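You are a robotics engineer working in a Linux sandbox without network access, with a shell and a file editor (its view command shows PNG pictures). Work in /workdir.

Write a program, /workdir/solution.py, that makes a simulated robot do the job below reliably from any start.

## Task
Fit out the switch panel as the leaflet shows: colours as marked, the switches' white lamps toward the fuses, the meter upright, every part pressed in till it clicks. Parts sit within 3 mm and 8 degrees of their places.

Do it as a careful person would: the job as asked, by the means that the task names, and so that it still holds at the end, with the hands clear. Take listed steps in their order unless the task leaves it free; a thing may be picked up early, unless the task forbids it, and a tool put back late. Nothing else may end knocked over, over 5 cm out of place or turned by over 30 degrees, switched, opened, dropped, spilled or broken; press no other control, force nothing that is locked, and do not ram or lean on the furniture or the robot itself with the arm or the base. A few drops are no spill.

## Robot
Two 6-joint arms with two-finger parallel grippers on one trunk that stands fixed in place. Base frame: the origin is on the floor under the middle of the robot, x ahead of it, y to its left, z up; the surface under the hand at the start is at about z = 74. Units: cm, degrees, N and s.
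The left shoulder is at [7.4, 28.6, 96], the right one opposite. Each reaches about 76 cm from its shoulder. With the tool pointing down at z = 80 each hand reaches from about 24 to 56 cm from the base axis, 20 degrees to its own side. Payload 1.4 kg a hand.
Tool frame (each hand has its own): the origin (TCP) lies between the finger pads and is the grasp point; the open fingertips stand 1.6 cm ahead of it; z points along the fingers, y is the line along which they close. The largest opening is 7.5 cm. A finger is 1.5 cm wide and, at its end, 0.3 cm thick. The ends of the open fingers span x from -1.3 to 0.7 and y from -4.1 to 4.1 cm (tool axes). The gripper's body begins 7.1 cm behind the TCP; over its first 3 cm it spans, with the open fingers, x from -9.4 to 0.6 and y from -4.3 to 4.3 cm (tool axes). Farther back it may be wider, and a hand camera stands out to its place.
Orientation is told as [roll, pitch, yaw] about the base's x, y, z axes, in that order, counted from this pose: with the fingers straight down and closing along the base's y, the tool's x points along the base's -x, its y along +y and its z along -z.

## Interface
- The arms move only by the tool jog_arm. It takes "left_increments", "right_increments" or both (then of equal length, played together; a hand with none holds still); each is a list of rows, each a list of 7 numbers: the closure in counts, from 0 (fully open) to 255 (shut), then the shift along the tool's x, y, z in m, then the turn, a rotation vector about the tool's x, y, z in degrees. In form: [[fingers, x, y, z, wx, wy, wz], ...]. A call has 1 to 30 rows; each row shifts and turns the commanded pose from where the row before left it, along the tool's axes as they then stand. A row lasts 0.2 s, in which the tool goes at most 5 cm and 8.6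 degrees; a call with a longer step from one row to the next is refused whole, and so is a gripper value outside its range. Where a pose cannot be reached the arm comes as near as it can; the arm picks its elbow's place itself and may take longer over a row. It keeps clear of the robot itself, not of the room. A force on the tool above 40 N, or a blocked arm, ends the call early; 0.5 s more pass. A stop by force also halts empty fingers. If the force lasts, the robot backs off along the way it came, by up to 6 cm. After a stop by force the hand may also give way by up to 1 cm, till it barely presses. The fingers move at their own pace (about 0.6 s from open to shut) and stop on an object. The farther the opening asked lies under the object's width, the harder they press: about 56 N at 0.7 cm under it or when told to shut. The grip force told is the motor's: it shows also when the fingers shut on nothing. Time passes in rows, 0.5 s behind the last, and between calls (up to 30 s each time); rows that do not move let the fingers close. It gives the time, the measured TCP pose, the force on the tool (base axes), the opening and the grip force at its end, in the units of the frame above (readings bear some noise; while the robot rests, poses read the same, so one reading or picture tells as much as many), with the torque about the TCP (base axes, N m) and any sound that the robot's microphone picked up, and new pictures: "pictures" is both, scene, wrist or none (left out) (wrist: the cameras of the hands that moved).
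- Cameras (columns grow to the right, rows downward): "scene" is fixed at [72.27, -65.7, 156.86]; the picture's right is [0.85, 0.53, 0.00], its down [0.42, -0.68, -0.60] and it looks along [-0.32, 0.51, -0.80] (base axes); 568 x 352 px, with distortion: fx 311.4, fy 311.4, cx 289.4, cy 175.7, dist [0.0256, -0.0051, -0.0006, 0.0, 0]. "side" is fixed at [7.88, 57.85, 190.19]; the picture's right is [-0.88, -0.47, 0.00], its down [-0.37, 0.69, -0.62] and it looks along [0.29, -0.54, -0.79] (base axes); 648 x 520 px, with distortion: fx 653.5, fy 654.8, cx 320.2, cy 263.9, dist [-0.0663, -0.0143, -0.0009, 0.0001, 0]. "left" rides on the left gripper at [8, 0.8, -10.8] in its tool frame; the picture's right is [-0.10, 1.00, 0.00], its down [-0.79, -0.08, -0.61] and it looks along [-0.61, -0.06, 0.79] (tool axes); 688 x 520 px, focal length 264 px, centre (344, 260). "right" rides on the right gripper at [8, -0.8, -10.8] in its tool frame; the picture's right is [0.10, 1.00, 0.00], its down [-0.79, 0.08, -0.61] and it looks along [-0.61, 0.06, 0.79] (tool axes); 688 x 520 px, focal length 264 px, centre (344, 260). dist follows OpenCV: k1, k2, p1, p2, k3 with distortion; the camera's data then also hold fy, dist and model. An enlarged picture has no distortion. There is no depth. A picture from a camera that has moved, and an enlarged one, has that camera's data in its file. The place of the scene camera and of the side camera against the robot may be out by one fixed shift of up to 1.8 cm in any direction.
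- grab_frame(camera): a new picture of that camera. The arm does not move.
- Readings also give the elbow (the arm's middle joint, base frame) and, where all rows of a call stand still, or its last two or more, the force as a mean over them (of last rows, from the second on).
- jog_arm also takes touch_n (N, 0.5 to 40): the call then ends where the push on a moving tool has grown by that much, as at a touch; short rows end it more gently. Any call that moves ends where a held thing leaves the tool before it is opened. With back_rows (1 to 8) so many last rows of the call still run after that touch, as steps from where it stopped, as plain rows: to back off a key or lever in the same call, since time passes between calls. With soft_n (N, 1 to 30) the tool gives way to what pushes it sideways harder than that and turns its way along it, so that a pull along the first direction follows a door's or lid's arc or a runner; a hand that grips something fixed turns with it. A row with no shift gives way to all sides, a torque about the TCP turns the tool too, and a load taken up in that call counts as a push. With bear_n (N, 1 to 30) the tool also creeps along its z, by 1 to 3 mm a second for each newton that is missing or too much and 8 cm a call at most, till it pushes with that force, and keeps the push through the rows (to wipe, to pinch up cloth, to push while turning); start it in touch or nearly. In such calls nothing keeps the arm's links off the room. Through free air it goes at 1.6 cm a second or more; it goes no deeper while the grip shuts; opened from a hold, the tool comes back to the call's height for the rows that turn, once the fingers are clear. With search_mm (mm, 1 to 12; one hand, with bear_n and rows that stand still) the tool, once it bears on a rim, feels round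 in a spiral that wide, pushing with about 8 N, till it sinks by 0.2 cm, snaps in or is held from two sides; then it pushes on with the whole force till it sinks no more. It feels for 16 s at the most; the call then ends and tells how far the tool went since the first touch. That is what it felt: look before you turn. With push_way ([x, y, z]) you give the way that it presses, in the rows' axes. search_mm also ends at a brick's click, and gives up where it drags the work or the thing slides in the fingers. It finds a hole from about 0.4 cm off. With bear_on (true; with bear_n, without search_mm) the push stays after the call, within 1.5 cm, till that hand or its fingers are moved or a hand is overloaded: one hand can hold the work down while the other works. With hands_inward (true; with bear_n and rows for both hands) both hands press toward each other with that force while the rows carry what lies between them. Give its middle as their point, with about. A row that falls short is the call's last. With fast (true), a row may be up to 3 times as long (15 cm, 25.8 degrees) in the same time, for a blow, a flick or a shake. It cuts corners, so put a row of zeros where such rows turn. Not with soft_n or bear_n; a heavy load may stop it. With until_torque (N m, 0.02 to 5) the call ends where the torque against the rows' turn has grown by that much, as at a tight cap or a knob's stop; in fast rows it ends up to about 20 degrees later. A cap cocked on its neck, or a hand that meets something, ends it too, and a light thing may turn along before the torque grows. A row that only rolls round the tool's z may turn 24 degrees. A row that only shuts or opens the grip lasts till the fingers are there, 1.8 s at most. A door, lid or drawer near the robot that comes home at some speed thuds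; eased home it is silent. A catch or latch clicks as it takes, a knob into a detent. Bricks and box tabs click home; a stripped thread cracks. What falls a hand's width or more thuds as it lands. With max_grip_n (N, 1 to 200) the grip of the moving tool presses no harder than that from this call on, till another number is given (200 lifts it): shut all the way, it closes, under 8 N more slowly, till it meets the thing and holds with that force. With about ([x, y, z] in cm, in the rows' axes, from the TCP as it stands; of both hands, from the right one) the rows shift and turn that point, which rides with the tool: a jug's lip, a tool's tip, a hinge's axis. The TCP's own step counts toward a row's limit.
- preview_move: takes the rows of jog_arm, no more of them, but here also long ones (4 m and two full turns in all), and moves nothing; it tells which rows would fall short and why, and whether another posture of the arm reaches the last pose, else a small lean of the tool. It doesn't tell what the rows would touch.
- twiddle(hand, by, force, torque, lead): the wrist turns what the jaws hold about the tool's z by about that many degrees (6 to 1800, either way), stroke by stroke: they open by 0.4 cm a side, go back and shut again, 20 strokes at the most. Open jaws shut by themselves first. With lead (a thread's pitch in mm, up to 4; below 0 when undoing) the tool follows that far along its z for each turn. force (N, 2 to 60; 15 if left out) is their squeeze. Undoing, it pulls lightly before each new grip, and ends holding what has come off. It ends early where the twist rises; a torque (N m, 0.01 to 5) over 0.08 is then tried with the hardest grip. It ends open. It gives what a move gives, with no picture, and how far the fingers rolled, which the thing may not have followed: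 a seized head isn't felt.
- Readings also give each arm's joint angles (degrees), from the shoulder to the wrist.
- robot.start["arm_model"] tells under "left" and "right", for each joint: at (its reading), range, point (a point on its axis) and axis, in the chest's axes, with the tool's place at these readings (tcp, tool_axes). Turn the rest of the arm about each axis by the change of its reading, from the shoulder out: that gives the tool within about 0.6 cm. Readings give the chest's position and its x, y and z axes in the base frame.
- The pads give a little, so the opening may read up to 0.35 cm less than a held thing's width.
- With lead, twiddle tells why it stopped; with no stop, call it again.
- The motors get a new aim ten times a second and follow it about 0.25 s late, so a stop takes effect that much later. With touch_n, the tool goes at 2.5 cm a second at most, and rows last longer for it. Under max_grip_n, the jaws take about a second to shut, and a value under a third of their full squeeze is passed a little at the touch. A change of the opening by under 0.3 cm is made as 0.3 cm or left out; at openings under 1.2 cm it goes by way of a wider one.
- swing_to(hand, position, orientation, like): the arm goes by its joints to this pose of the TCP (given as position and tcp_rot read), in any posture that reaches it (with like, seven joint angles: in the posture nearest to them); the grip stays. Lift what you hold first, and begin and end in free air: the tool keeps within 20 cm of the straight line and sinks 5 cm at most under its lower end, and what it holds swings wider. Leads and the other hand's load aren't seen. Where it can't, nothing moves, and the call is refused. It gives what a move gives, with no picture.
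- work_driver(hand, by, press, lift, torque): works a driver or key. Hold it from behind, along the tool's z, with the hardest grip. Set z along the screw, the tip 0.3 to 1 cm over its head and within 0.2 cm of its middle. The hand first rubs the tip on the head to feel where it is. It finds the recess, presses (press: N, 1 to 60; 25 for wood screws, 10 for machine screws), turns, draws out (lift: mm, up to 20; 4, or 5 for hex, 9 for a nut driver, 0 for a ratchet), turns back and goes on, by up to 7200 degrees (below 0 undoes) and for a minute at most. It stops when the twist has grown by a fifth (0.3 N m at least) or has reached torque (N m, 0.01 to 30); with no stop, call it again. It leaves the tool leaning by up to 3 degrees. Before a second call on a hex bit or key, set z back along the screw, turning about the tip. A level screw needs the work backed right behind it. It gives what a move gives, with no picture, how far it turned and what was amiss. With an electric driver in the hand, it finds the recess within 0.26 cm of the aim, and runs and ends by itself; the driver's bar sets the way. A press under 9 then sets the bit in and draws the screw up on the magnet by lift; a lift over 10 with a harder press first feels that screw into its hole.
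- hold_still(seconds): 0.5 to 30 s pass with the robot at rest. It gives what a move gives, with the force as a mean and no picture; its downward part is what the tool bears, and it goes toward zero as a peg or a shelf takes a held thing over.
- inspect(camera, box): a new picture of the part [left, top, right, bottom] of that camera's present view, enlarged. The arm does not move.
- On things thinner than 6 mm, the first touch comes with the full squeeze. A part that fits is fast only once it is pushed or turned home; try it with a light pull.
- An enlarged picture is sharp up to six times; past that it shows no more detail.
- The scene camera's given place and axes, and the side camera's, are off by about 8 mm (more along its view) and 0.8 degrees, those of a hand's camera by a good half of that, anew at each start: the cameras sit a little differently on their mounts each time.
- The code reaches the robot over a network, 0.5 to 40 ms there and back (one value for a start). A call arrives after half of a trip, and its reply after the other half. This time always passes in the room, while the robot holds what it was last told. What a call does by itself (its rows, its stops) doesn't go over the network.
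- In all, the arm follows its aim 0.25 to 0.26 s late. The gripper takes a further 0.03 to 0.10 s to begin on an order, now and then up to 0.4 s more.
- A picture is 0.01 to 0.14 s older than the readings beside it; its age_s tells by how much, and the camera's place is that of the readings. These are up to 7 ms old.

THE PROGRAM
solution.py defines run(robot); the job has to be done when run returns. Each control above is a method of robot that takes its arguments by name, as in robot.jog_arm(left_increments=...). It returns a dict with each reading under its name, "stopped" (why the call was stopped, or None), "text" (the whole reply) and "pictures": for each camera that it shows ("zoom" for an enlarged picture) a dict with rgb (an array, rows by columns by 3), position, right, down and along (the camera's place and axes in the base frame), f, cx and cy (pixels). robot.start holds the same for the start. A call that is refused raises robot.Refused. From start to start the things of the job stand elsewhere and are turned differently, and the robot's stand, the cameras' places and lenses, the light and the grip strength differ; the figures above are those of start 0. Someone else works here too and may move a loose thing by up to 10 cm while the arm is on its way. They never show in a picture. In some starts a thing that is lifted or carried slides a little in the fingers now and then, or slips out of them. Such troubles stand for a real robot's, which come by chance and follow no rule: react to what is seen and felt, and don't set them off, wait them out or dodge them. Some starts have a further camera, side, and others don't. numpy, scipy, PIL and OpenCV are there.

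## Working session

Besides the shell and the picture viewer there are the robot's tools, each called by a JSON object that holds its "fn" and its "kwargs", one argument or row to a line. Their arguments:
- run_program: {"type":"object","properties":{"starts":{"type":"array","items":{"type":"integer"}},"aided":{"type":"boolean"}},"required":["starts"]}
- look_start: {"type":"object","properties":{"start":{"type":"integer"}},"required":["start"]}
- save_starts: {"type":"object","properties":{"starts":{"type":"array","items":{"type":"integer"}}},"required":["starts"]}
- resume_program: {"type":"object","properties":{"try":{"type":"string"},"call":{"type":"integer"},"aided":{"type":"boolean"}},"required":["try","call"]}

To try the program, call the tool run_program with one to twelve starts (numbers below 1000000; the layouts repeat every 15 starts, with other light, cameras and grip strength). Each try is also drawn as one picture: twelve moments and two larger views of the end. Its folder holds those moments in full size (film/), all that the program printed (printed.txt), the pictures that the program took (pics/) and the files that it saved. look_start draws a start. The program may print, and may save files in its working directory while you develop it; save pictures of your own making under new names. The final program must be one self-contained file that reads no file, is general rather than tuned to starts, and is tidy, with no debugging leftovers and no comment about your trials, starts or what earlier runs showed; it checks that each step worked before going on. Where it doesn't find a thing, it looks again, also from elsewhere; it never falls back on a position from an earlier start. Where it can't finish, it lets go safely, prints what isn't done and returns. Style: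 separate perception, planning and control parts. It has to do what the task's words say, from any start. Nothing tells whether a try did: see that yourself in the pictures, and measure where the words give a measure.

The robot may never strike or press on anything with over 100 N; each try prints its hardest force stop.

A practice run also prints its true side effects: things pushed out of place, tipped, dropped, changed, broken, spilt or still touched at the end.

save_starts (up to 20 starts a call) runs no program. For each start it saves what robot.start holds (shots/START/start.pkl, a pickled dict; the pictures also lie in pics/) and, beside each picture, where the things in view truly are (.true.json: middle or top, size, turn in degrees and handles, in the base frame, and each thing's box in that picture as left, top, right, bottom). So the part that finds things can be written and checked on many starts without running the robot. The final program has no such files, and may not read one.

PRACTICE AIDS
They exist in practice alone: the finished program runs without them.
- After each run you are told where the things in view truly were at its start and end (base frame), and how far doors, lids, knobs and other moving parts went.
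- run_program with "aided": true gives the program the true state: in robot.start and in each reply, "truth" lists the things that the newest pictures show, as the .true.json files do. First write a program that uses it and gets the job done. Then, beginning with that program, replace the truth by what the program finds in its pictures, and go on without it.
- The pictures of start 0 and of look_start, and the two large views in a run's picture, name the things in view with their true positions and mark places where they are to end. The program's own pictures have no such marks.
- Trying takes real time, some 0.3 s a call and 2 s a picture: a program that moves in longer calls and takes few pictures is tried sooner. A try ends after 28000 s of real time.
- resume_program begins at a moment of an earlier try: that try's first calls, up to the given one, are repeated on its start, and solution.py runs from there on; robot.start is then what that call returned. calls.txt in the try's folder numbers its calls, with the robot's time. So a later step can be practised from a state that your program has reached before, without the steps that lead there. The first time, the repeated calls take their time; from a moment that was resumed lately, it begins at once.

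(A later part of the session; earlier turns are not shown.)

```bash
cd /workdir && cat src/g2_grasps.py src/g3_transfers.py
```

```text
# =============================================================================================
# Planning: grasps
# =============================================================================================

PAD = Prism("black", [[0.6, -0.3], [0.6, 1.58], [-0.48, 1.58], [-1.87, -0.3]], 0, 1).planes[:4]
JAW_ROOM = 0.6          # how far each finger stands off a part before it is gripped
HELD = turn(EX, -3) @ shift(-0.75 * EZ)     # a part's pose in its hole by the time it is let go


def profile(kind, axis):
    """Cells that cover the part as seen along an axis, and where it begins and ends at each."""
    shape = kind.shape
    lines = [[0.0] if along else np.linspace(low, high, 2 * int(max((high - low) / 0.13, 12)) + 1)[1::2]
             for along, low, high in zip(axis, shape.low, shape.high)]
    cells = np.array(list(itertools.product(*lines)))
    low, high = (side * 1e4 * (1 - np.min([ray_entry(solid.planes, side * 1e4 * axis, cells)
                                           for solid in kind.solids], axis=0)) for side in (-1, 1))
    area = np.prod([line[1] - line[0] for line in lines if len(line) > 1])
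    inside = np.isfinite(low)
    return cells[inside], low[inside], high[inside], area


def pinches(kind, axis):
    """For each way of turning the hand about the axis: tool poses on the part, widths and flaws."""
    cells, low, high, area = profile(kind, axis)
    lines = [[0.0] if along else np.linspace(first - 0.3, last + 0.3, 15)
             for along, first, last in zip(axis, kind.shape.low, kind.shape.high)]
    tips = np.array(list(itertools.product(*lines)))
    for side, angle in itertools.product((1, -1), np.arange(0, 360, 6 if kind.shape.radius > 2.7 else 3)):
        R = rot(angle * axis) @ align(EY, side * axis)
        normals = R[:, ::2] @ PAD[:, :2].T
        outside = ((cells @ normals).T[:, None].astype(np.float32)
                   - (tips @ normals - PAD[:, :2] @ TIP[::2] - PAD[:, 3]).T[..., None].astype(np.float32)
                   ).max(axis=0)
        width = np.where(outside < 0.14, high - low, 0).max(axis=1)
        touched = (outside < -0.06) & (high - low > width[:, None] - 0.03)
        count = touched.sum(axis=1)
        good = count * area > 0.1
        touched, count = touched[good], count[good, None]
        middle = touched @ (cells + np.outer(low + high, axis) / 2) / count
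        poses = pose(R, tips[good] + np.outer(middle @ axis, axis) - R @ TIP)
        flaws = (1.5 * ramp(np.sqrt(count[:, 0] * area), 0.9, 0.3)
                 + 0.1 * np.linalg.norm(middle - kind.shape.centre, axis=1))
        for stretch in np.unique(np.round(middle[:, 0] / 5)):
            chosen = np.round(middle[:, 0] / 5) == stretch
            yield poses[chosen], width[good][chosen], flaws[chosen]


class Grasps:
    """The useful grasps of a kind of part: the tool's pose on it, the width, the opening, a cost."""

    known = {}

    def __init__(self, kind):
        floors = np.array([T[2] for T in kind.rests + [shift(PANEL_HEIGHT * EZ) @ kind.mouth @ HELD,
                                                      shift(-0.25 * EZ) @ HELD]])
        pairs = [(i, j) for i in range(len(kind.rests)) for j in [*range(len(kind.steady)), -1]]
        rows = []
        for axis in kind.jaws:
            opening = (kind.shape.high - kind.shape.low) @ axis + 2 * JAW_ROOM
            balls = hand_balls(opening)
            for poses, widths, flaws in pinches(kind, axis):
                placed = carried(poses, balls)
                heights = placed[..., :3] @ floors[:, :3].T + floors[:, 3] - placed[..., 3:]
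                heights[:, np.linalg.norm(balls[:, :3] - TIP, axis=1) > 6, -1] = np.inf
                heights = heights.min(axis=1)
                costs = np.where(heights > 0.02, cramped(heights), np.inf)
                costs[:, -1] += costs[:, -2]
                totals = np.array([flaws + costs[:, i] + costs[:, j] for i, j in pairs])
                for k in set(totals.argmin(axis=1)[np.isfinite(totals.min(axis=1))]):
                    rows.append((poses[k], widths[k], opening, flaws[k]))
        self.poses, self.widths, self.openings, self.costs = map(np.array, zip(*rows))

    @classmethod
    def of(cls, kind):
        key = kind.shape.vertices.tobytes()
        if key not in cls.known:
            cls.known[key] = cls(kind)
        return cls.known[key]


def cramped(gap):
    """The cost of leaving only this gap."""
    return np.maximum(0.4 - gap, 0) + 4 * np.maximum(-gap, 0)


def askew_pinches(kind, start, reachable):
    """Like Grasps, but at random angles to a lying part: enough to fetch it from a bad place."""
    random = np.random.default_rng(0)
    inside = random.uniform(kind.shape.low, kind.shape.high, (1200, 3))
    speck = np.prod(kind.shape.high - kind.shape.low) / len(inside)
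    inside = apply(start, inside[np.any([(inside @ solid.planes[:, :3].T + solid.planes[:, 3]).max(axis=1) < 0
                                         for solid in kind.solids], axis=0)])
    cant = np.interp(np.ptp(inside[:, 2]), [0.5, 2.4], [3, 18])
    yaws, cants, leans = random.uniform([0, -cant, -54], [360, cant, 38], (60000, 3)).T
    tools = (shift(random.choice(inside, len(yaws))) @ turn(EZ, yaws) @ turn(EX, cants) @ turn(EY, -leans)
             @ pose(TOOL_DOWN) @ shift(0.6 * EZ - TIP))
    across = np.abs(tools[:, :3, 1] @ start[:3, :3])
    spans = (kind.shape.high - kind.shape.low)[across.argmax(axis=1)]
    skews = np.degrees(np.arccos(across.max(axis=1)))
    kept = np.nonzero((spans < 5.5) & (skews < 38) & reachable(tools))[0][:4000]
    tools, spans, skews = tools[kept], spans[kept], skews[kept]

    def between(grown):
        local = apply(inv(tools), inside)
        covered = (local[..., ::2] @ PAD[:3, :2].T + PAD[:3, 3]).max(axis=-1) < grown
        return (covered, np.where(covered, local[..., 1], 9).min(axis=1),
                np.where(covered, local[..., 1], -9).max(axis=1))

    _, low, high = between(0.4)
    openings = np.clip(high - low + 2 * JAW_ROOM, 0, WIDEST)
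    tools = tools @ shift(np.outer(low + high, EY) / 2)
    lowest = height_of(carried(tools, hand_balls(openings)))
    tools = shift(np.outer(np.maximum(0.08 - lowest, 0), EZ)) @ tools
    covered, low, high = between(-0.08)
    areas = covered.sum(axis=1) * speck / spans
    middles = covered @ inside / np.maximum(covered.sum(axis=1), 1)[:, None]
    offs = np.linalg.norm((middles - apply(start, kind.shape.centre))[:, :2], axis=1) / kind.shape.radius
    costs = 1.5 * ramp(np.sqrt(areas), 0.9, 0.3) + 2 * (skews / 38) ** 2 + 1.5 * offs
    good = (areas > 0.15) & (high - low > 0.75 * spans) & (high - low < openings - JAW_ROOM)
    return tools[good], spans[good], openings[good], costs[good]
# =============================================================================================
# Planning: from where a part lies to its place, by way of the table where one grasp won't do
# =============================================================================================


class Scene:
    """What is known of the bench: the panel, the parts in it and beside it, and the other things."""

    def __init__(self):
        self.panel = None
        self.loose = {}         # kind: pose
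        self.fitted = {}        # kind: pose in the panel's frame
        self.lost = {}          # kind: the place where it was last
        self.others = {}        # shape: pose
        self.surveyed = False

    def bodies(self, without=None):
        """The obstacles. Till the survey is done, all the bench counts, and more of it far out."""
        if not self.surveyed:
            far = 66 if self.panel is None else self.panel[0, 3] + 14
            return [Body.box([20, -90, 0], [99, 90, TABLE + 6]), Body.box([far, -90, 0], [99, 90, TABLE + 29])]
        return self.known_bodies(without)

    def furniture(self, shapes):
        poses = {PANEL: self.panel, **self.others}
        return [Body(poses[shape], solid.planes, solid.vertices)
                for shape in shapes if shape in poses for solid in shape.solids]

    def part_bodies(self, without=None):
        parts = {**self.loose, **{kind: self.panel @ T for kind, T in self.fitted.items()}}
        return [Body(T, kind.hull, kind.corners) for kind, T in parts.items() if kind is not without]

    def known_bodies(self, without=None):
        return self.furniture({PANEL, LEAFLET, WOODEN_BLOCK} - {without}) + self.part_bodies(without)

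    def blinds(self, without=None):
        return [body.planes for body in self.known_bodies(without)]

    def tops(self):
        """The level tops, besides the table, on which a part may lie: height and body."""
        things = [(PANEL, self.panel)] + [item for item in self.others.items() if item[0] is WOODEN_BLOCK]
        return [(T[2, 3] + shape.solids[0].top, moved_planes(T, shape.solids[0].planes)) for shape, T in things]

    def by_turn_of(self, kind):
        """The scene as it will be when the parts before this one are in the panel."""
        later = copy.copy(self)
        earlier = PARTS[:PARTS.index(kind)]
        later.loose = {other: T for other, T in self.loose.items() if other not in earlier}
        later.fitted = {other: other.seat for other in earlier}
        return later


class Transfer:
    """One carry: the hand, its pose on the part, and the part's pose before and after.

    Its purpose is to "fit" the part, to "turn" it over or round, or only to "fetch" it nearer.
    """

    def __init__(self, purpose, hand, grasp, width, opening, start, goal):
        self.purpose, self.hand, self.grasp = purpose, hand, grasp
        self.width, self.opening, self.start, self.goal = width, opening, start, goal


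def tilt_of(tool):
    return angle_between(tool[..., :3, 2], -EZ)


def tool_costs(chain, bodies, tools, openings, margin=2.0, least=0.01):
    """The cost of having the tool at each pose with each of its openings; inf if impossible."""
    room, costs = Room(chain, bodies, WIDEST), np.full(len(tools), np.inf)
    q = chain.joints_for(tools)
    reached = np.nonzero(joint_margin(q) > margin)[0]
    for chunk in np.array_split(reached, len(reached) // 300 + 1) if len(reached) else ():
        hand = carried(tools[chunk], hand_balls(openings[chunk]).reshape(len(chunk), -1, 4))
        gap = np.min([height_of(hand), gap_to(bodies, hand, far=0.5),
                      room.arm_gap(chain.frames(q[chunk])) - 1], axis=0)
        posture = ramp(joint_margin(q[chunk]), 25, 2) + 0.5 * (tilt_of(tools[chunk]) / 45) ** 2
        costs[chunk] = np.where(gap > least, cramped(gap) + posture, np.inf)
    return costs


def hold_costs(chain, bodies, grasps, poses, margin=2.0):
    """For each pose of the part and each grasp, the cost of holding it so."""
    balls = carried(grasps.poses, hand_balls(grasps.openings))
    costs = np.full((len(poses), len(balls)), np.inf)
    place, grasp = np.nonzero([(balls[..., :3] @ T[2, :3] + T[2, 3] - balls[..., 3]).min(axis=1) > TABLE
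                               for T in poses])
    costs[place, grasp] = tool_costs(chain, bodies, poses[place] @ grasps.poses[grasp],
                                     np.c_[grasps.openings, grasps.widths][grasp], margin)
    return costs


def free_spots(chains, bodies, radius):
    """Places to set a part down: one before each arm, and one between them."""
    feet = [chain.base[:3, 3] for chain in chains]
    offsets = np.array(list(itertools.product(range(-10, 17), range(-14, 15), [0])), float)
    spots = []
    for foot in [*feet, np.mean(feet, axis=0)]:
        places = np.array([foot[0] + 31, 0.9 * foot[1], TABLE]) + offsets
        space = gap_to(bodies, np.c_[places + 0.4 * EZ, np.full(len(places), radius)][:, None])
        best = np.argmax(space - 0.2 * np.linalg.norm(offsets, axis=1) - 99 * (space < 1))
        if space[best] >= 1:
            spots.append(places[best])
    return spots


def likeness_cost(doubt, chain, grasps):
    """An extra cost for grasps like that of a transfer that failed."""
    alike = np.einsum("gij,ij->g", grasps[:, :3, :3], doubt.grasp[:3, :3]) > 2.93
    return 0.7 * alike * (chain.hand == doubt.hand)


def next_transfer(chains, scene, kind, doubts=(), staged=False):
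    """The first carry of the cheapest way to the part's place, or None if there is no way.

    A part with a mark goes in only from an upright stand, where the mark was in plain sight.
    doubts are earlier transfers that failed; grasps like theirs cost more. A staged way
    leads by a free spot on the table in any case.
    """
    grasps, bodies = Grasps.of(kind), scene.bodies(without=kind)

    def costs_at(poses, **options):
        return np.concatenate([hold_costs(chain, bodies, grasps, poses, **options) for chain in chains], 1)

    starts = scene.loose[kind] @ kind.turns
    stages = np.array([shift(spot) @ turn(EZ, yaw) @ rest
                       for spot in free_spots(chains, bodies, kind.shape.radius)
                       for rest in kind.steady for yaw in range(0, 360, 18)]).reshape(-1, 4, 4)
    poses = np.r_[starts, stages]
    holds = costs_at(poses)
    for doubt in doubts:
        holds += np.concatenate([likeness_cost(doubt, chain, grasps.poses) for chain in chains])
    mouth = scene.panel @ kind.mouth
    inserts = costs_at(mouth @ np.array([shift(1.5 * EZ), HELD]), margin=5).sum(axis=0)
    takes = holds + 1.5 + np.tile(grasps.costs, len(chains))
    direct = takes + inserts
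    if kind.marked:
        direct[poses[:, 2, 2] < 0.9] = np.inf
    if staged:
        direct[:len(starts)] = np.inf
    remaining, puts = direct.min(axis=1), holds[len(starts):]
    for _ in range(3):
        onward = (puts + remaining[len(starts):, None]).min(axis=0, initial=np.inf)
        totals = np.minimum(direct, takes + onward)
        previous, remaining = remaining, totals.min(axis=1)
    start, way = np.unravel_index(totals[:len(starts)].argmin(), (len(starts), totals.shape[1]))
    if not np.isfinite(totals[start, way]):
        return None
    final = direct[start, way] == totals[start, way]
    goal = mouth if final else stages[np.argmin(puts[:, way] + previous[len(starts):])]
    arm, number = divmod(way, len(grasps.poses))
    return Transfer("fit" if final else "turn", chains[arm].hand, grasps.poses[number],
                    grasps.widths[number], grasps.openings[number], starts[start], goal)


def fetching_transfer(chains, scene, kind, doubts=()):
    """A carry that only brings the part to a free spot, or None."""
    start, bodies = scene.loose[kind], scene.bodies(without=kind)
    centre = apply(start, kind.shape.centre) * [1, 1, 0] + TABLE * EZ
    moves = np.array([shift(spot) @ turn(EZ, yaw) @ shift(-centre) for yaw in range(0, 360, 20)
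                      for spot in free_spots(chains, bodies, kind.shape.radius + 1)]).reshape(-1, 4, 4)
    best, lowest = None, np.inf
    for chain in chains:
        tools, widths, openings, costs = askew_pinches(
            kind, start, lambda tools: joint_margin(chain.joints_for(tools)) > 1)
        costs = costs + tool_costs(chain, bodies, tools, np.c_[openings, widths], margin=1)
        for doubt in doubts:
            costs += likeness_cost(doubt, chain, inv(start) @ tools)
        for k in np.argsort(costs)[:5]:
            totals = costs[k] + tool_costs(chain, bodies, moves @ tools[k], np.full(len(moves), openings[k]))
            if totals.min(initial=np.inf) < lowest:
                lowest = totals.min()
                best = Transfer("fetch", chain.hand, inv(start) @ tools[k], widths[k], openings[k],
                                start, moves[totals.argmin()] @ start)
    return best


class Grip:
    """A part in a hand: its pose in the tool's frame, and the opening that lets it go."""

    def __init__(self, kind, T, width, opening):
        self.kind, self.pose, self.width, self.opening = kind, T, width, opening

    def tools(self, part_poses):
        return part_poses @ inv(self.pose)

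    def costs(self, chain, bodies, part_poses):
        """The cost of holding the part at each of these poses; a slight brush is allowed for."""
        openings = np.tile([self.width, self.opening], (len(part_poses), 1))
        return tool_costs(chain, bodies, self.tools(part_poses), openings, margin=1, least=-0.2)


def resting_goal(chains, chain, scene, grip, wanted=None):
    """Where to set down a part as it now sits in the hand: as wanted if that can be done."""
    kind, bodies = grip.kind, scene.bodies()
    spots = free_spots(chains, bodies, kind.shape.radius)
    goals = np.array([shift(spot) @ turn(EZ, yaw) @ rest
                      for rest in kind.rests for spot in spots for yaw in range(0, 360, 18)])
    costs = 3 + np.repeat(3 * (np.arange(len(kind.rests)) >= len(kind.steady)), len(spots) * 20)
    if wanted is not None:
        goals, costs = np.r_[[wanted], goals], np.r_[0, costs - (goals[:, 2, :3] @ wanted[2, :3] > 0.99)]
    tips = np.array([0, 6, -6, 14, -14, 25, -25])
    tools = grip.tools(goals)
    goals = np.concatenate([tools @ about(TIP, turn(EY, tip)) @ grip.pose for tip in tips])
    lowest = np.minimum(apply(goals, kind.corners)[..., 2].min(axis=1) - TABLE,
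                        height_of(carried(grip.tools(goals), hand_balls(grip.width))))
    goals = shift(np.outer(-lowest, EZ)) @ goals
    drops = apply(goals, kind.corners)[..., 2].min(axis=1) - TABLE
    costs = np.add.outer(np.abs(tips) / 6, costs).ravel() + 4 * drops + grip.costs(chain, bodies, goals)
    return goals[np.argmin(costs)] if np.isfinite(costs.min(initial=np.inf)) else None


class Entry:
    """A way into a hole or over the rail, in the frame of its mouth.

    The part is tilted so that one corner leads; that corner is set down inside the hole and swept
    into the hole's own corner, and there the part is righted and lowered.
    """

    def __init__(self, kind, signs, slant, depth):
        way = np.r_[signs, 0.0]
        slopes = np.minimum(np.degrees(0.22 / kind.plug), 9) * signs
        self.tilt = about(way * [*kind.plug / 2, 0], pose(rot([-slopes[1], slopes[0], 0])))
        self.way = -way if kind.over else way
        self.first = shift(-self.way * [*np.minimum(kind.plug / 2, 0.3), 0]) @ self.tilt
        self.swept = shift(0.15 * self.way - 0.25 * EZ) @ self.tilt
        self.depth, self.last = depth, slant @ shift(-depth * EZ)


def entries(chain, bodies, grip, mouth):
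    """The possible ways in for a part as it sits in the hand, the easiest first."""
    kind = grip.kind
    slants = [np.eye(4)] + [turn(axis, angle) for axis in (EX, EY) for angle in (-3, 3)]
    ends = list(itertools.product(slants, (0.75, 0.6, 0.45)))
    costs = grip.costs(chain, bodies, np.array([mouth @ slant @ shift(-depth * EZ) for slant, depth in ends]))
    costs += [0.3 * (slant is not slants[0]) + 0.75 - depth for slant, depth in ends]
    ways = [Entry(kind, np.array(signs), *ends[np.argmin(costs)]) for signs in itertools.product((1, -1), repeat=2)]
    costs = costs.min() + grip.costs(chain, bodies, np.array([mouth @ way.swept for way in ways]))
    return [ways[k] for k in np.argsort(costs) if np.isfinite(costs[k])]
```

```bash
cd /workdir && cat src/f2_finding.py src/f3_recognising.py; cat dev/spy.py dev/log.py dev/cache.py; cat dev/lg.sh dev/seg.sh
```

```text
# =============================================================================================
# Perception: finding things on the bench
# =============================================================================================

MAP_STEP = 0.25
MAP_X, MAP_Y = np.arange(20, 92, MAP_STEP), np.arange(-74, 60, MAP_STEP)


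def map_points(height):
    return np.stack(np.broadcast_arrays(MAP_X[:, None], MAP_Y, height), axis=-1)


def level_map(view, height, blinds=()):
    """The view's colours on a level grid over the bench, and where the view shows that grid."""
    points = map_points(height)
    seen = view.with_blinds(blinds).shows(points.reshape(-1, 3), grown=0.4).reshape(points.shape[:2])
    return view.logs(view.sample(np.clip(view.project(points), -9, 9999))), seen


def find_panel(view):
    """The panel's fit in a wide view, or None."""
    logs, seen = level_map(view, TABLE + PANEL_HEIGHT)
    dark = likeness("black", logs) * seen * (MAP_X[:, None] > 28) * (MAP_X[:, None] < 72)
    dark = cv2.GaussianBlur(dark.astype(np.float32), (0, 0), 5 / MAP_STEP)
    near = map_points(TABLE)[np.unravel_index(dark.argmax(), dark.shape)]
    fits = [fit_shape(PANEL, guess, [view], [5, 5, 8, 3, 3, 3], (1.5, 1, 0.7, 0.4, 0.25, 0.15))
            for guess in rough_poses(PANEL, [shift(PANEL_HEIGHT * EZ)], view, near, 7, count=3)]
    best = max(fits, key=lambda fit: fit.share * (fit.count > 150))
    return best if best.share > 0.5 and best.count > 150 else None


def best_placement(evidence, pattern, radius, yaws):
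    """The pose on the bench at which a pattern of weights, a function of x and y, scores best."""
    line = np.arange(-radius, radius + MAP_STEP / 2, MAP_STEP)
    grid = np.stack(np.broadcast_arrays(line[:, None], line, 0), axis=-1)
    placements = []
    for yaw in yaws:
        x, y, _ = np.moveaxis(grid @ rot(yaw * EZ), -1, 0)
        weights = pattern(x, y).astype(np.float32)
        scores = cv2.filter2D(evidence.astype(np.float32), -1, weights, borderType=cv2.BORDER_CONSTANT)
        cell = np.unravel_index(scores.argmax(), scores.shape)
        placements.append((scores[cell], pose(rot(yaw * EZ), [MAP_X[cell[0]], MAP_Y[cell[1]], TABLE])))
    return max(placements, key=lambda placement: placement[0])


def find_leaflet(views):
    """The pose of the leaflet, from where its front meets the wood in wide views; or None."""
    logs, seen = map(np.array, zip(*[level_map(view, TABLE) for view in views]))
    bare = (likeness("timber", logs) * seen).max(axis=0)
    depth, _, width = LEAFLET.high

    def pattern(x, y):
        inside = (np.abs(x + depth - 2) < 2) & (np.abs(y) < width)
        around = (np.abs(x + depth - 0.5) < 3.5) & (np.abs(y) < width + 3) & ~inside
        return around / around.sum() - inside / inside.sum()

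    score, T = best_placement((2 * bare - 1) * seen.any(axis=0), pattern, 28, np.arange(-45, 45, 1.0))
    return T @ turn(EX, 90) if score > 1.2 else None


def find_wooden_block(views, blinds):
    """The pose of the wooden block, from its row of dark slots in wide views; or None."""
    logs, seen = map(np.array, zip(*[level_map(view, TABLE + WOODEN_BLOCK.high[2], blinds) for view in views]))
    dark = (ramp(logs[..., 1], 0.1, -0.6) * seen).sum(axis=0) / np.maximum(seen.sum(axis=0), 1)

    def pattern(x, y):
        points = np.stack([x, y, np.ones_like(x)], axis=-1)
        top, *slots = [(points @ prism.planes[:4, [0, 1, 3]].T).max(axis=-1) < 0 for prism in WOODEN_BLOCK.prisms]
        slots = np.any(slots, axis=0)
        rest = (top & ~slots) * (1 + 9 * (np.abs(y) < 0.3))
        return slots / slots.sum() - 1.5 * rest / rest.sum()

    score, T = best_placement(dark, pattern, 10, np.arange(0, 360, 2.0))
    return T if score > 0.2 else None


def find_blobs(view, colours, blinds):
    """Where a wide view shows these colours: the colour, the place, whether it lies amid wood."""
    logs = view.logs(cv2.GaussianBlur(view.rgb.astype(np.float32), (0, 0), 0.7))
    view, wooden = view.with_blinds(blinds), likeness("timber", logs)
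    blobs = []
    for colour in sorted(colours):
        pixels = np.argwhere(likeness(colour, logs) > 0.4)[:, ::-1]
        points = view.on_level(pixels, TABLE + 0.6)
        kept = np.all((points[:, :2] > [MAP_X[0], MAP_Y[0]]) & (points[:, :2] < [MAP_X[-1], MAP_Y[-1]]), axis=1)
        kept[kept] = view.shows(points[kept], grown=0.3)
        pixels, points = pixels[kept], points[kept]
        mask = np.zeros(view.rgb.shape[:2], np.uint8)
        mask[pixels[:, 1], pixels[:, 0]] = 1
        labels = cv2.connectedComponents(cv2.dilate(mask, np.ones((5, 5))))[1]
        depths = apply(inv(view.camera), points)[:, 2]
        areas = depths ** 3 / np.linalg.norm(points - view.eye, axis=1) / view.lens[0, 0] ** 2
        owners = labels[pixels[:, 1], pixels[:, 0]]
        for label in np.unique(owners):
            area, spot = areas[owners == label].sum(), points[owners == label]
            if (0.2 if colour in TINTS else 1.5) < area < 70 and np.ptp(spot, axis=0).max() < 24:
                inner, outer = (cv2.dilate(np.uint8(labels == label), np.ones((n, n))) for n in (9, 17))
                blobs.append((area, colour, spot.mean(axis=0), wooden[outer > inner].mean() > 0.3))
    return [blob[1:] for blob in sorted(blobs, key=lambda blob: (blob[1] not in TINTS, -blob[0]))]


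# =============================================================================================
# Perception: telling the parts and their poses, on the bench, in the hand and in the panel
# =============================================================================================

# How far a pose may stray from the expected one: degrees about three axes, then cm along them.
RESTING = [1.5, 1.5, 15, 1, 1, 0.1]
LEANING = [25, 25, 25, 1, 1, 0.3]
PINCHED = [2, 8, 2, 0.25, 0.1, 0.25]
SLIPPED = [12, 25, 12, 0.6, 0.2, 0.6]
PLUGGED = [4, 4, 2, 0.12, 0.12, 0.8]


class Finding:
    """A part's pose as fitted to a view, and how well outlines and colours bear it out."""

    def __init__(self, kind, guess, view, spread, reach=0.4, least_support=0.1, **options):
        reaches = [r for r in (0.7, 0.4, 0.25, 0.12, 0.07, 0.05) if r <= reach]
        fit = fit_shape(kind.shape, guess, [view], spread, reaches, **options)
        patch = patch_for(kind.shape, view, apply(fit.pose, kind.shape.centre), 0.3, 2)
        self.kind, self.pose, self.share = kind, fit.pose, fit.share * (fit.count > 25)
        self.support, self.in_sight = patch.support(kind.shape, fit.pose)
        self.score = (self.support + self.share) / 2 * ramp(self.in_sight, 0, 0.3)
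        self.sure = self.share > 0.68 and self.support > least_support


def best_of(findings):
    return max(findings, key=lambda finding: finding.score, default=None)


def either_way(kind, T):
    """The pose, and for a part with a mark also the pose with the mark at the other end."""
    return [T, T @ turn(EZ, 180)] if kind.marked else [T]


def leaning_finding(kind, guesses, view, height):
    """The best fit of a part that leans on something, with its foot at this height."""
    tilts = [np.eye(4)] + [turn(rot(angle * EZ) @ EX, 22) for angle in range(0, 360, 60)]
    finding = best_of(Finding(kind, about(apply(T, kind.shape.centre), tilt) @ T, view, LEANING)
                      for T in guesses for tilt in tilts)
    finding = Finding(kind, finding.pose, view, LEANING)
    ray = apply(finding.pose, kind.shape.centre) - view.eye
    finding.pose = shift(ray / ray[2] * (height - apply(finding.pose, kind.corners)[:, 2].min())) @ finding.pose
    return finding


def resting_finding(kind, view, near, slack):
    """The likeliest pose of a part that lies on a level top, close to a point of that top."""
    guesses = rough_poses(kind.shape, kind.rests, view, near, slack, count=6)
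    findings = sorted((Finding(kind, T, view, RESTING) for T in guesses), key=lambda f: -f.score)
    best = findings[0]
    if best.support < 0:
        return best
    slides = (-1.2, -0.6, 0, 0.6, 1.2) if kind.shape.radius > 5 else (0,)
    best = best_of([best] + [Finding(kind, T @ shift(slide * EX), view, RESTING)
                             for T in either_way(kind, best.pose) for slide in slides])
    if best.share < 0.8 and best.support > 0.25:
        leaning = leaning_finding(kind, [finding.pose for finding in findings[:3]], view, near[2])
        if leaning.share > max(best.share + 0.15, 0.8):
            return leaning
    return best


def recognise(kinds, view, point, slack, tops):
    """The part of these kinds that the view shows near a point, on the table or on one of the tops.

    tops are pairs of a height and the convex body whose top it is.
    """
    nears = [view.on_level(view.project(point), height + 0.6) - 0.6 * EZ for height, _ in tops]
    nears = [near for near, (_, planes) in zip(nears, tops)
             if np.max(planes[:, :3] @ (near - 0.2 * EZ) + planes[:, 3]) < slack / 2]
    nears.append(view.on_level(view.project(point), TABLE + 0.6) - 0.6 * EZ)
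    findings = [resting_finding(kind, view, near, slack + 0.3 * kind.shape.radius)
                for kind in kinds for near in nears]

    def borne(finding):
        centre, foot = apply(finding.pose, finding.kind.shape.centre), apply(finding.pose, finding.kind.corners)[:, 2].min()
        over = [height for height, planes in tops if np.max(planes[:, :3] @ [*centre[:2], height - 0.2] + planes[:, 3]) < 0]
        return abs(foot - max(over, default=TABLE)) < 0.6

    return best_of(finding for finding in findings if finding.sure and finding.in_sight > 0.5 and borne(finding))


def track(kind, guess, view):
    """The fit of a part that has stayed about where it was."""
    spread = [3, 3, 8, 0.35, 0.35, 0.12]
    return best_of(Finding(kind, guess, view, spread, reach) for reach in (0.25, 0.7))


def pinched(kind, in_hand, grasp):
    """A part's pose in the hand after the jaws have squared it up and centred it."""
    along = in_hand[1, :3]
    axis = np.sign(along) * (np.abs(along) == np.abs(along).max())
    T = about(TIP, pose(align(in_hand[:3, :3] @ axis, EY))) @ in_hand
    middle = apply(grasp, TIP) if angle_between(grasp[:3, 1], axis) < 1 else kind.shape.centre
    return shift(-apply(T, middle)[1] * EY) @ T


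def held_finding(kind, guess, view, tool):
    """The fit of a part in the hand; it may have slid or swung, and its colours may be in shade."""
    options = dict(least_support=-0.6, axes=tool[:3, :3])
    best = best_of(Finding(kind, guess, view, PINCHED, reach, **options) for reach in (0.25, 0.7))
    if best.share < 0.8:
        moves = [nudge(twist * size) for twist in np.diag([0, 18, 0, 0.5, 0, 0.5])[[1, 3, 5]] for size in (-2, -1, 1, 2)]
        other = best_of(Finding(kind, tool @ about(TIP, move) @ inv(tool) @ guess, view, SLIPPED, **options) for move in moves)
        if other.sure and other.score > best.score + 0.1:
            return other
    return best


def plugged_finding(kind, panel, view):
    """The fit of a part that stands in its place in the panel, at whatever depth."""
    guesses = [panel @ kind.mouth @ shift(-depth * EZ) for depth in np.arange(kind.depth, 0, -0.35)]
    return best_of(Finding(kind, T, view, PLUGGED, 0.25, axes=panel[:3, :3]) for T in guesses)


def near_panel(panel, view):
    """The panel's pose as this view shows it, if it has stayed about where it was; else None."""
    for reaches in ((0.25, 0.12, 0.07), (1.5, 1, 0.7, 0.4, 0.25, 0.12, 0.07)):
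        fit = fit_shape(PANEL, panel, [view], [0.6, 0.6, 4, 1.5, 1.5, 0.15], reaches)
        if fit.share > 0.62 and fit.count > 80:
            return fit.pose
    return None


def settled(kind, T):
    """The pose in which a part that is let go in this pose, just over the table, comes to rest."""
    rest = rest_pose(kind.shape, -T[2, :3])
    tipped = align(T[:3, :3] @ rest[2, :3], EZ) @ T[:3, :3]
    return pose(tipped @ rest[:3, :3].T, [*apply(T, kind.shape.centre)[:2], TABLE]) @ rest
import traceback,re
SHOTS=[];T0=time.time();CLOCK=[0];KEEP=False;CALLS=[0];WAIT=[0]
def _draw(view,shape,T,txt):
    pts,n,px,sc,f=find_edges(shape,T,view,.06);im=np.ascontiguousarray(view.rgb[:,:,::-1]);u=view.project(apply(T,pts)) if len(pts) else []
    for a,b,g in zip(u,px,f): cv2.circle(im,tuple(np.round(a*8).astype(int)),10,(0,255,0) if g and np.linalg.norm(a-b)<2 else (255,0,255),-1,cv2.LINE_AA,3)
    cv2.putText(im,txt,(3,500),0,.8,(0,255,255),2);n=len(SHOTS);SHOTS.append(txt);cv2.imwrite(f'f{n:03d}.jpg',im,[1,80]);return n
def _spy(name,viewarg,guess=None):
    f=globals()[name]
    def g(*a,**k):
        t=time.time();r=f(*a,**k);v=a[viewarg]
        if isinstance(r,Finding):
            d=twist_of(inv(a[guess])@r.pose) if guess else twist_of(inv(a[1]@r.kind.seat)@r.pose) if name[0]=='p' else np.r_[r.pose[2,:3],r.pose[:3,3]]
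            n=_draw(v,r.kind.shape,r.pose,f'{name[:5]} {r.support:.2f} {r.share:.2f} {r.in_sight:.1f}');print(f'   f{n} {name[:5]} {r.kind.name} su{r.support:.2f} sh{r.share:.2f} in{r.in_sight:.1f}',d,'' if r.sure else 'UNSURE')
            if KEEP or not r.sure or r.share<.8: pickle.dump((name,r.kind.name,pack(v),[x for x in a if isinstance(x,np.ndarray)]),open(f'f{n:03d}.pkl','wb'))
        elif name=='near_panel':
            n=_draw(v,PANEL,a[0] if r is None else r,'panel');print(f'   f{n} panel','UNSURE' if r is None else twist_of(inv(a[0])@r))
            if r is None: pickle.dump((name,None,pack(v),[a[0]]),open(f'f{n:03d}.pkl','wb'))
        else:
            n=len(SHOTS);SHOTS.append(0);cv2.imwrite(f'f{n:03d}.jpg',v.rgb[:,:,::-1],[1,80]);print(f'   f{n} {name} none',[k.name for k in a[0]],a[2])
            pickle.dump((name,[k.name for k in a[0]],pack(v),a[2:]),open(f'f{n:03d}.pkl','wb'))
        return r
    globals()[name]=g
_spy('track',2,1);_spy('held_finding',2,1);_spy('plugged_finding',2);_spy('near_panel',1);_spy('recognise',1)
def stamp(): return f'[{CLOCK[0]:.0f}s c{CALLS[0]} r{time.time()-T0:.0f} p{time.process_time():.0f}]'
def _wrap(cls,name,info=lambda *a:'',after=None):
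    f=getattr(cls,name)
    def g(self,*a,**k):
        if info: print(stamp(),name,info(self,*a))
        r=f(self,*a,**k)
        if after: print('   ->',after(self,r,*a))
        return r
    setattr(cls,name,g)
class Counted:
    def __init__(s,r): s._r=r
    def __getattr__(s,n):
        f=getattr(s._r,n)
        if n in('start','Refused'): return f
        def g(**k):
            r=f(**k);CALLS[0]+=1;CLOCK[0]=r.get('time',CLOCK[0])
            x=[l[:150] for l in r['text'].split('\n') if l and not l.startswith(('left_','right_','chest','time','stops so')) and 'joints allow a turn' not in l]
            if n=='jog_arm' and x: print('   TEXT',x)
            return r
        return g
def state(J):
    sc=J.scene;nm=lambda d:{k.name:v for k,v in d.items()}
    return dict(panel=sc.panel,loose=nm(sc.loose),fitted=nm(sc.fitted),lost=nm(sc.lost),others=[sc.others.get(LEAFLET),sc.others.get(WOODEN_BLOCK)],surveyed=sc.surveyed,done=[k.name for k in J.done],clicked=[k.name for k in J.clicked],active=J.lookout.active and J.lookout.active.hand,
        arms={h:dict(errors=a.chain.errors,wood=a.wood,closure=a.closure,aim=a.aim,given=a.chain.given_mount,foot=a.chain.foot,grip=a.grip and (a.grip.kind.name,a.grip.pose,a.grip.width,a.grip.opening)) for h,a in J.arms.items()})
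STATES={}
_att=Job.attempt
def _attempt(J,step,*a):
    STATES[CALLS[0]]=state(J);pickle.dump(STATES,open('states.pkl','wb'))
    def logged(*a):
        try: step(*a)
        except Exception as e:
            if not isinstance(e,Setback): print('EXCEPTION',traceback.format_exc())
            raise
    print(stamp(),'STEP',step.__name__,*[getattr(x,'name',x) for x in a])
    return _att(J,logged,*a)
Job.attempt=_attempt
_wrap(Job,'carry',lambda s,k,t:f'{k.name} {t.purpose} {t.hand} w{t.width:.2f} lean{tilt_of(t.start@t.grasp):.0f}>{tilt_of(t.goal@t.grasp):.0f} at{t.start[:2,3]} to{t.goal[:2,3]} tip{apply(t.grasp,TIP)}')
_wrap(Job,'fit',None,lambda s,r,k:f'RESULT {k.name} done={k in s.done} clicked={k in s.clicked} presses={s.presses[k]} proud={s.scene.fitted[k][2,3]-k.seat[2,3] if k in s.scene.fitted else 9:.2f} panel{s.scene.panel[:2,3]} {heading(s.scene.panel[:3,0]):.1f}')
_wrap(Handler,'pick',None,lambda s,r,a,k,t:f'picked open{a.opening:.2f} vs plan {twist_of(a.grip.pose@t.grasp)}')
_wrap(Handler,'put_down');_wrap(Handler,'insert');_wrap(Handler,'drag',lambda s,k,t:f'{k.name} {t.hand} {t.point} {t.way} lean{tilt_of(t.stance):.0f}')
_wrap(Handler,'enter',None,lambda s,r,a,m,w:f'enter {w.way[:2]} depth{r:.2f} rel{twist_of(inv(m)@a.tool@a.grip.pose)} lean{tilt_of(a.tool):.0f}')
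_wrap(Lookout,'seek',lambda s,k,*a:f'{len(k)} {a}',lambda s,r,k,*a:f'missing {[x.name for x in k if x not in s.scene.loose]}')
_wrap(Lookout,'seek_panel');_wrap(Lookout,'survey_furniture',after=lambda s,r:[T[:2,3] for T in s.scene.others.values()])
PUSH=[]
_pt=Arm.pushing_tool
def _pt2(s,F,p):
    r=_pt(s,F,p);PUSH.append(f'{np.linalg.norm(F):.0f}:{apply(r,TIP)[2]:.2f}');return r
Arm.pushing_tool=_pt2
_bd=Arm.bear_down
def _bd2(s,t,p,tr):
    PUSH.clear();c=s.clicks
    try: _bd(s,t,p,tr)
    finally: print(f'   press {s.hand} lean{tilt_of(t.stance):.0f} str{t.strength:.0f} top{p[2]:.2f} travel{tr:.2f} clicks{s.clicks-c}',*PUSH)
Arm.bear_down=_bd2
_re=Arm.reach
def _re2(s,T,**k):
    _re(s,T,**k);m=apply(s.tool,TIP)-apply(T,TIP)
    if np.linalg.norm(m)>.2: print('   reach miss',m)
Arm.reach=_re2
_cal=calibrate;LASTCAL=[]
def calibrate(sightings,panel):
    r=_cal(sightings,panel);LASTCAL[:]=sightings
    if len(sightings)==20: print('   calib miss',np.array([s.miss(r) for s in sightings]),r[:2,3])
    return r
_run=run
def run(robot):
    try: _run(Counted(robot))
    finally: print(stamp(),'END')
import pickle,time,builtins
np.set_printoptions(precision=2,suppress=True,linewidth=190)
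LOG=open('log.txt','w')
def print(*a): builtins.print(*a,file=LOG,flush=True)
def pack(v): return (v.rgb,v.lens,v.camera,v.wood,v.blinds)
def cached(robot):
    for s in range(14):
        st=pickle.load(open(f'/workdir/shots/{s}/start.pkl','rb'))
        if np.allclose(st['right_position'],robot.start['right_position'],atol=.05) and np.allclose(st['left_position'],robot.start['left_position'],atol=.05):
            return s,pickle.load(open(f'/workdir/dev/survey/{s}.pkl','rb'))
def quick(L,robot):
    s,d=cached(robot)
    for h,a in L.arms.items():
        a.chain.set_errors(d['errors'][h]);a.wood=d['wood'][h];a.reset_aim();a.move([PARKED[h]],settle=False)
    L.scene.panel=d['panel'];return s,d
#!/bin/bash
# usage: dev/lg.sh run_dir [from-regex]
grep -v "^   TEXT \[\"\(left\|right\) joints allow a turn about the tool's z of: [^']*\"\(, 'stops so far: [^']*'\)\?\] None" runs/$1/log.txt | cut -c1-${W:-200} | sed -n "/${2:-.}/,\$p"
#!/bin/bash
# usage: seg.sh run from-regex to-regex
awk -v a="$2" -v b="$3" '$0~a{p=1} p{print} p&&$0~b{exit}' runs/$1/log.txt | cut -c1-${W:-170}
```

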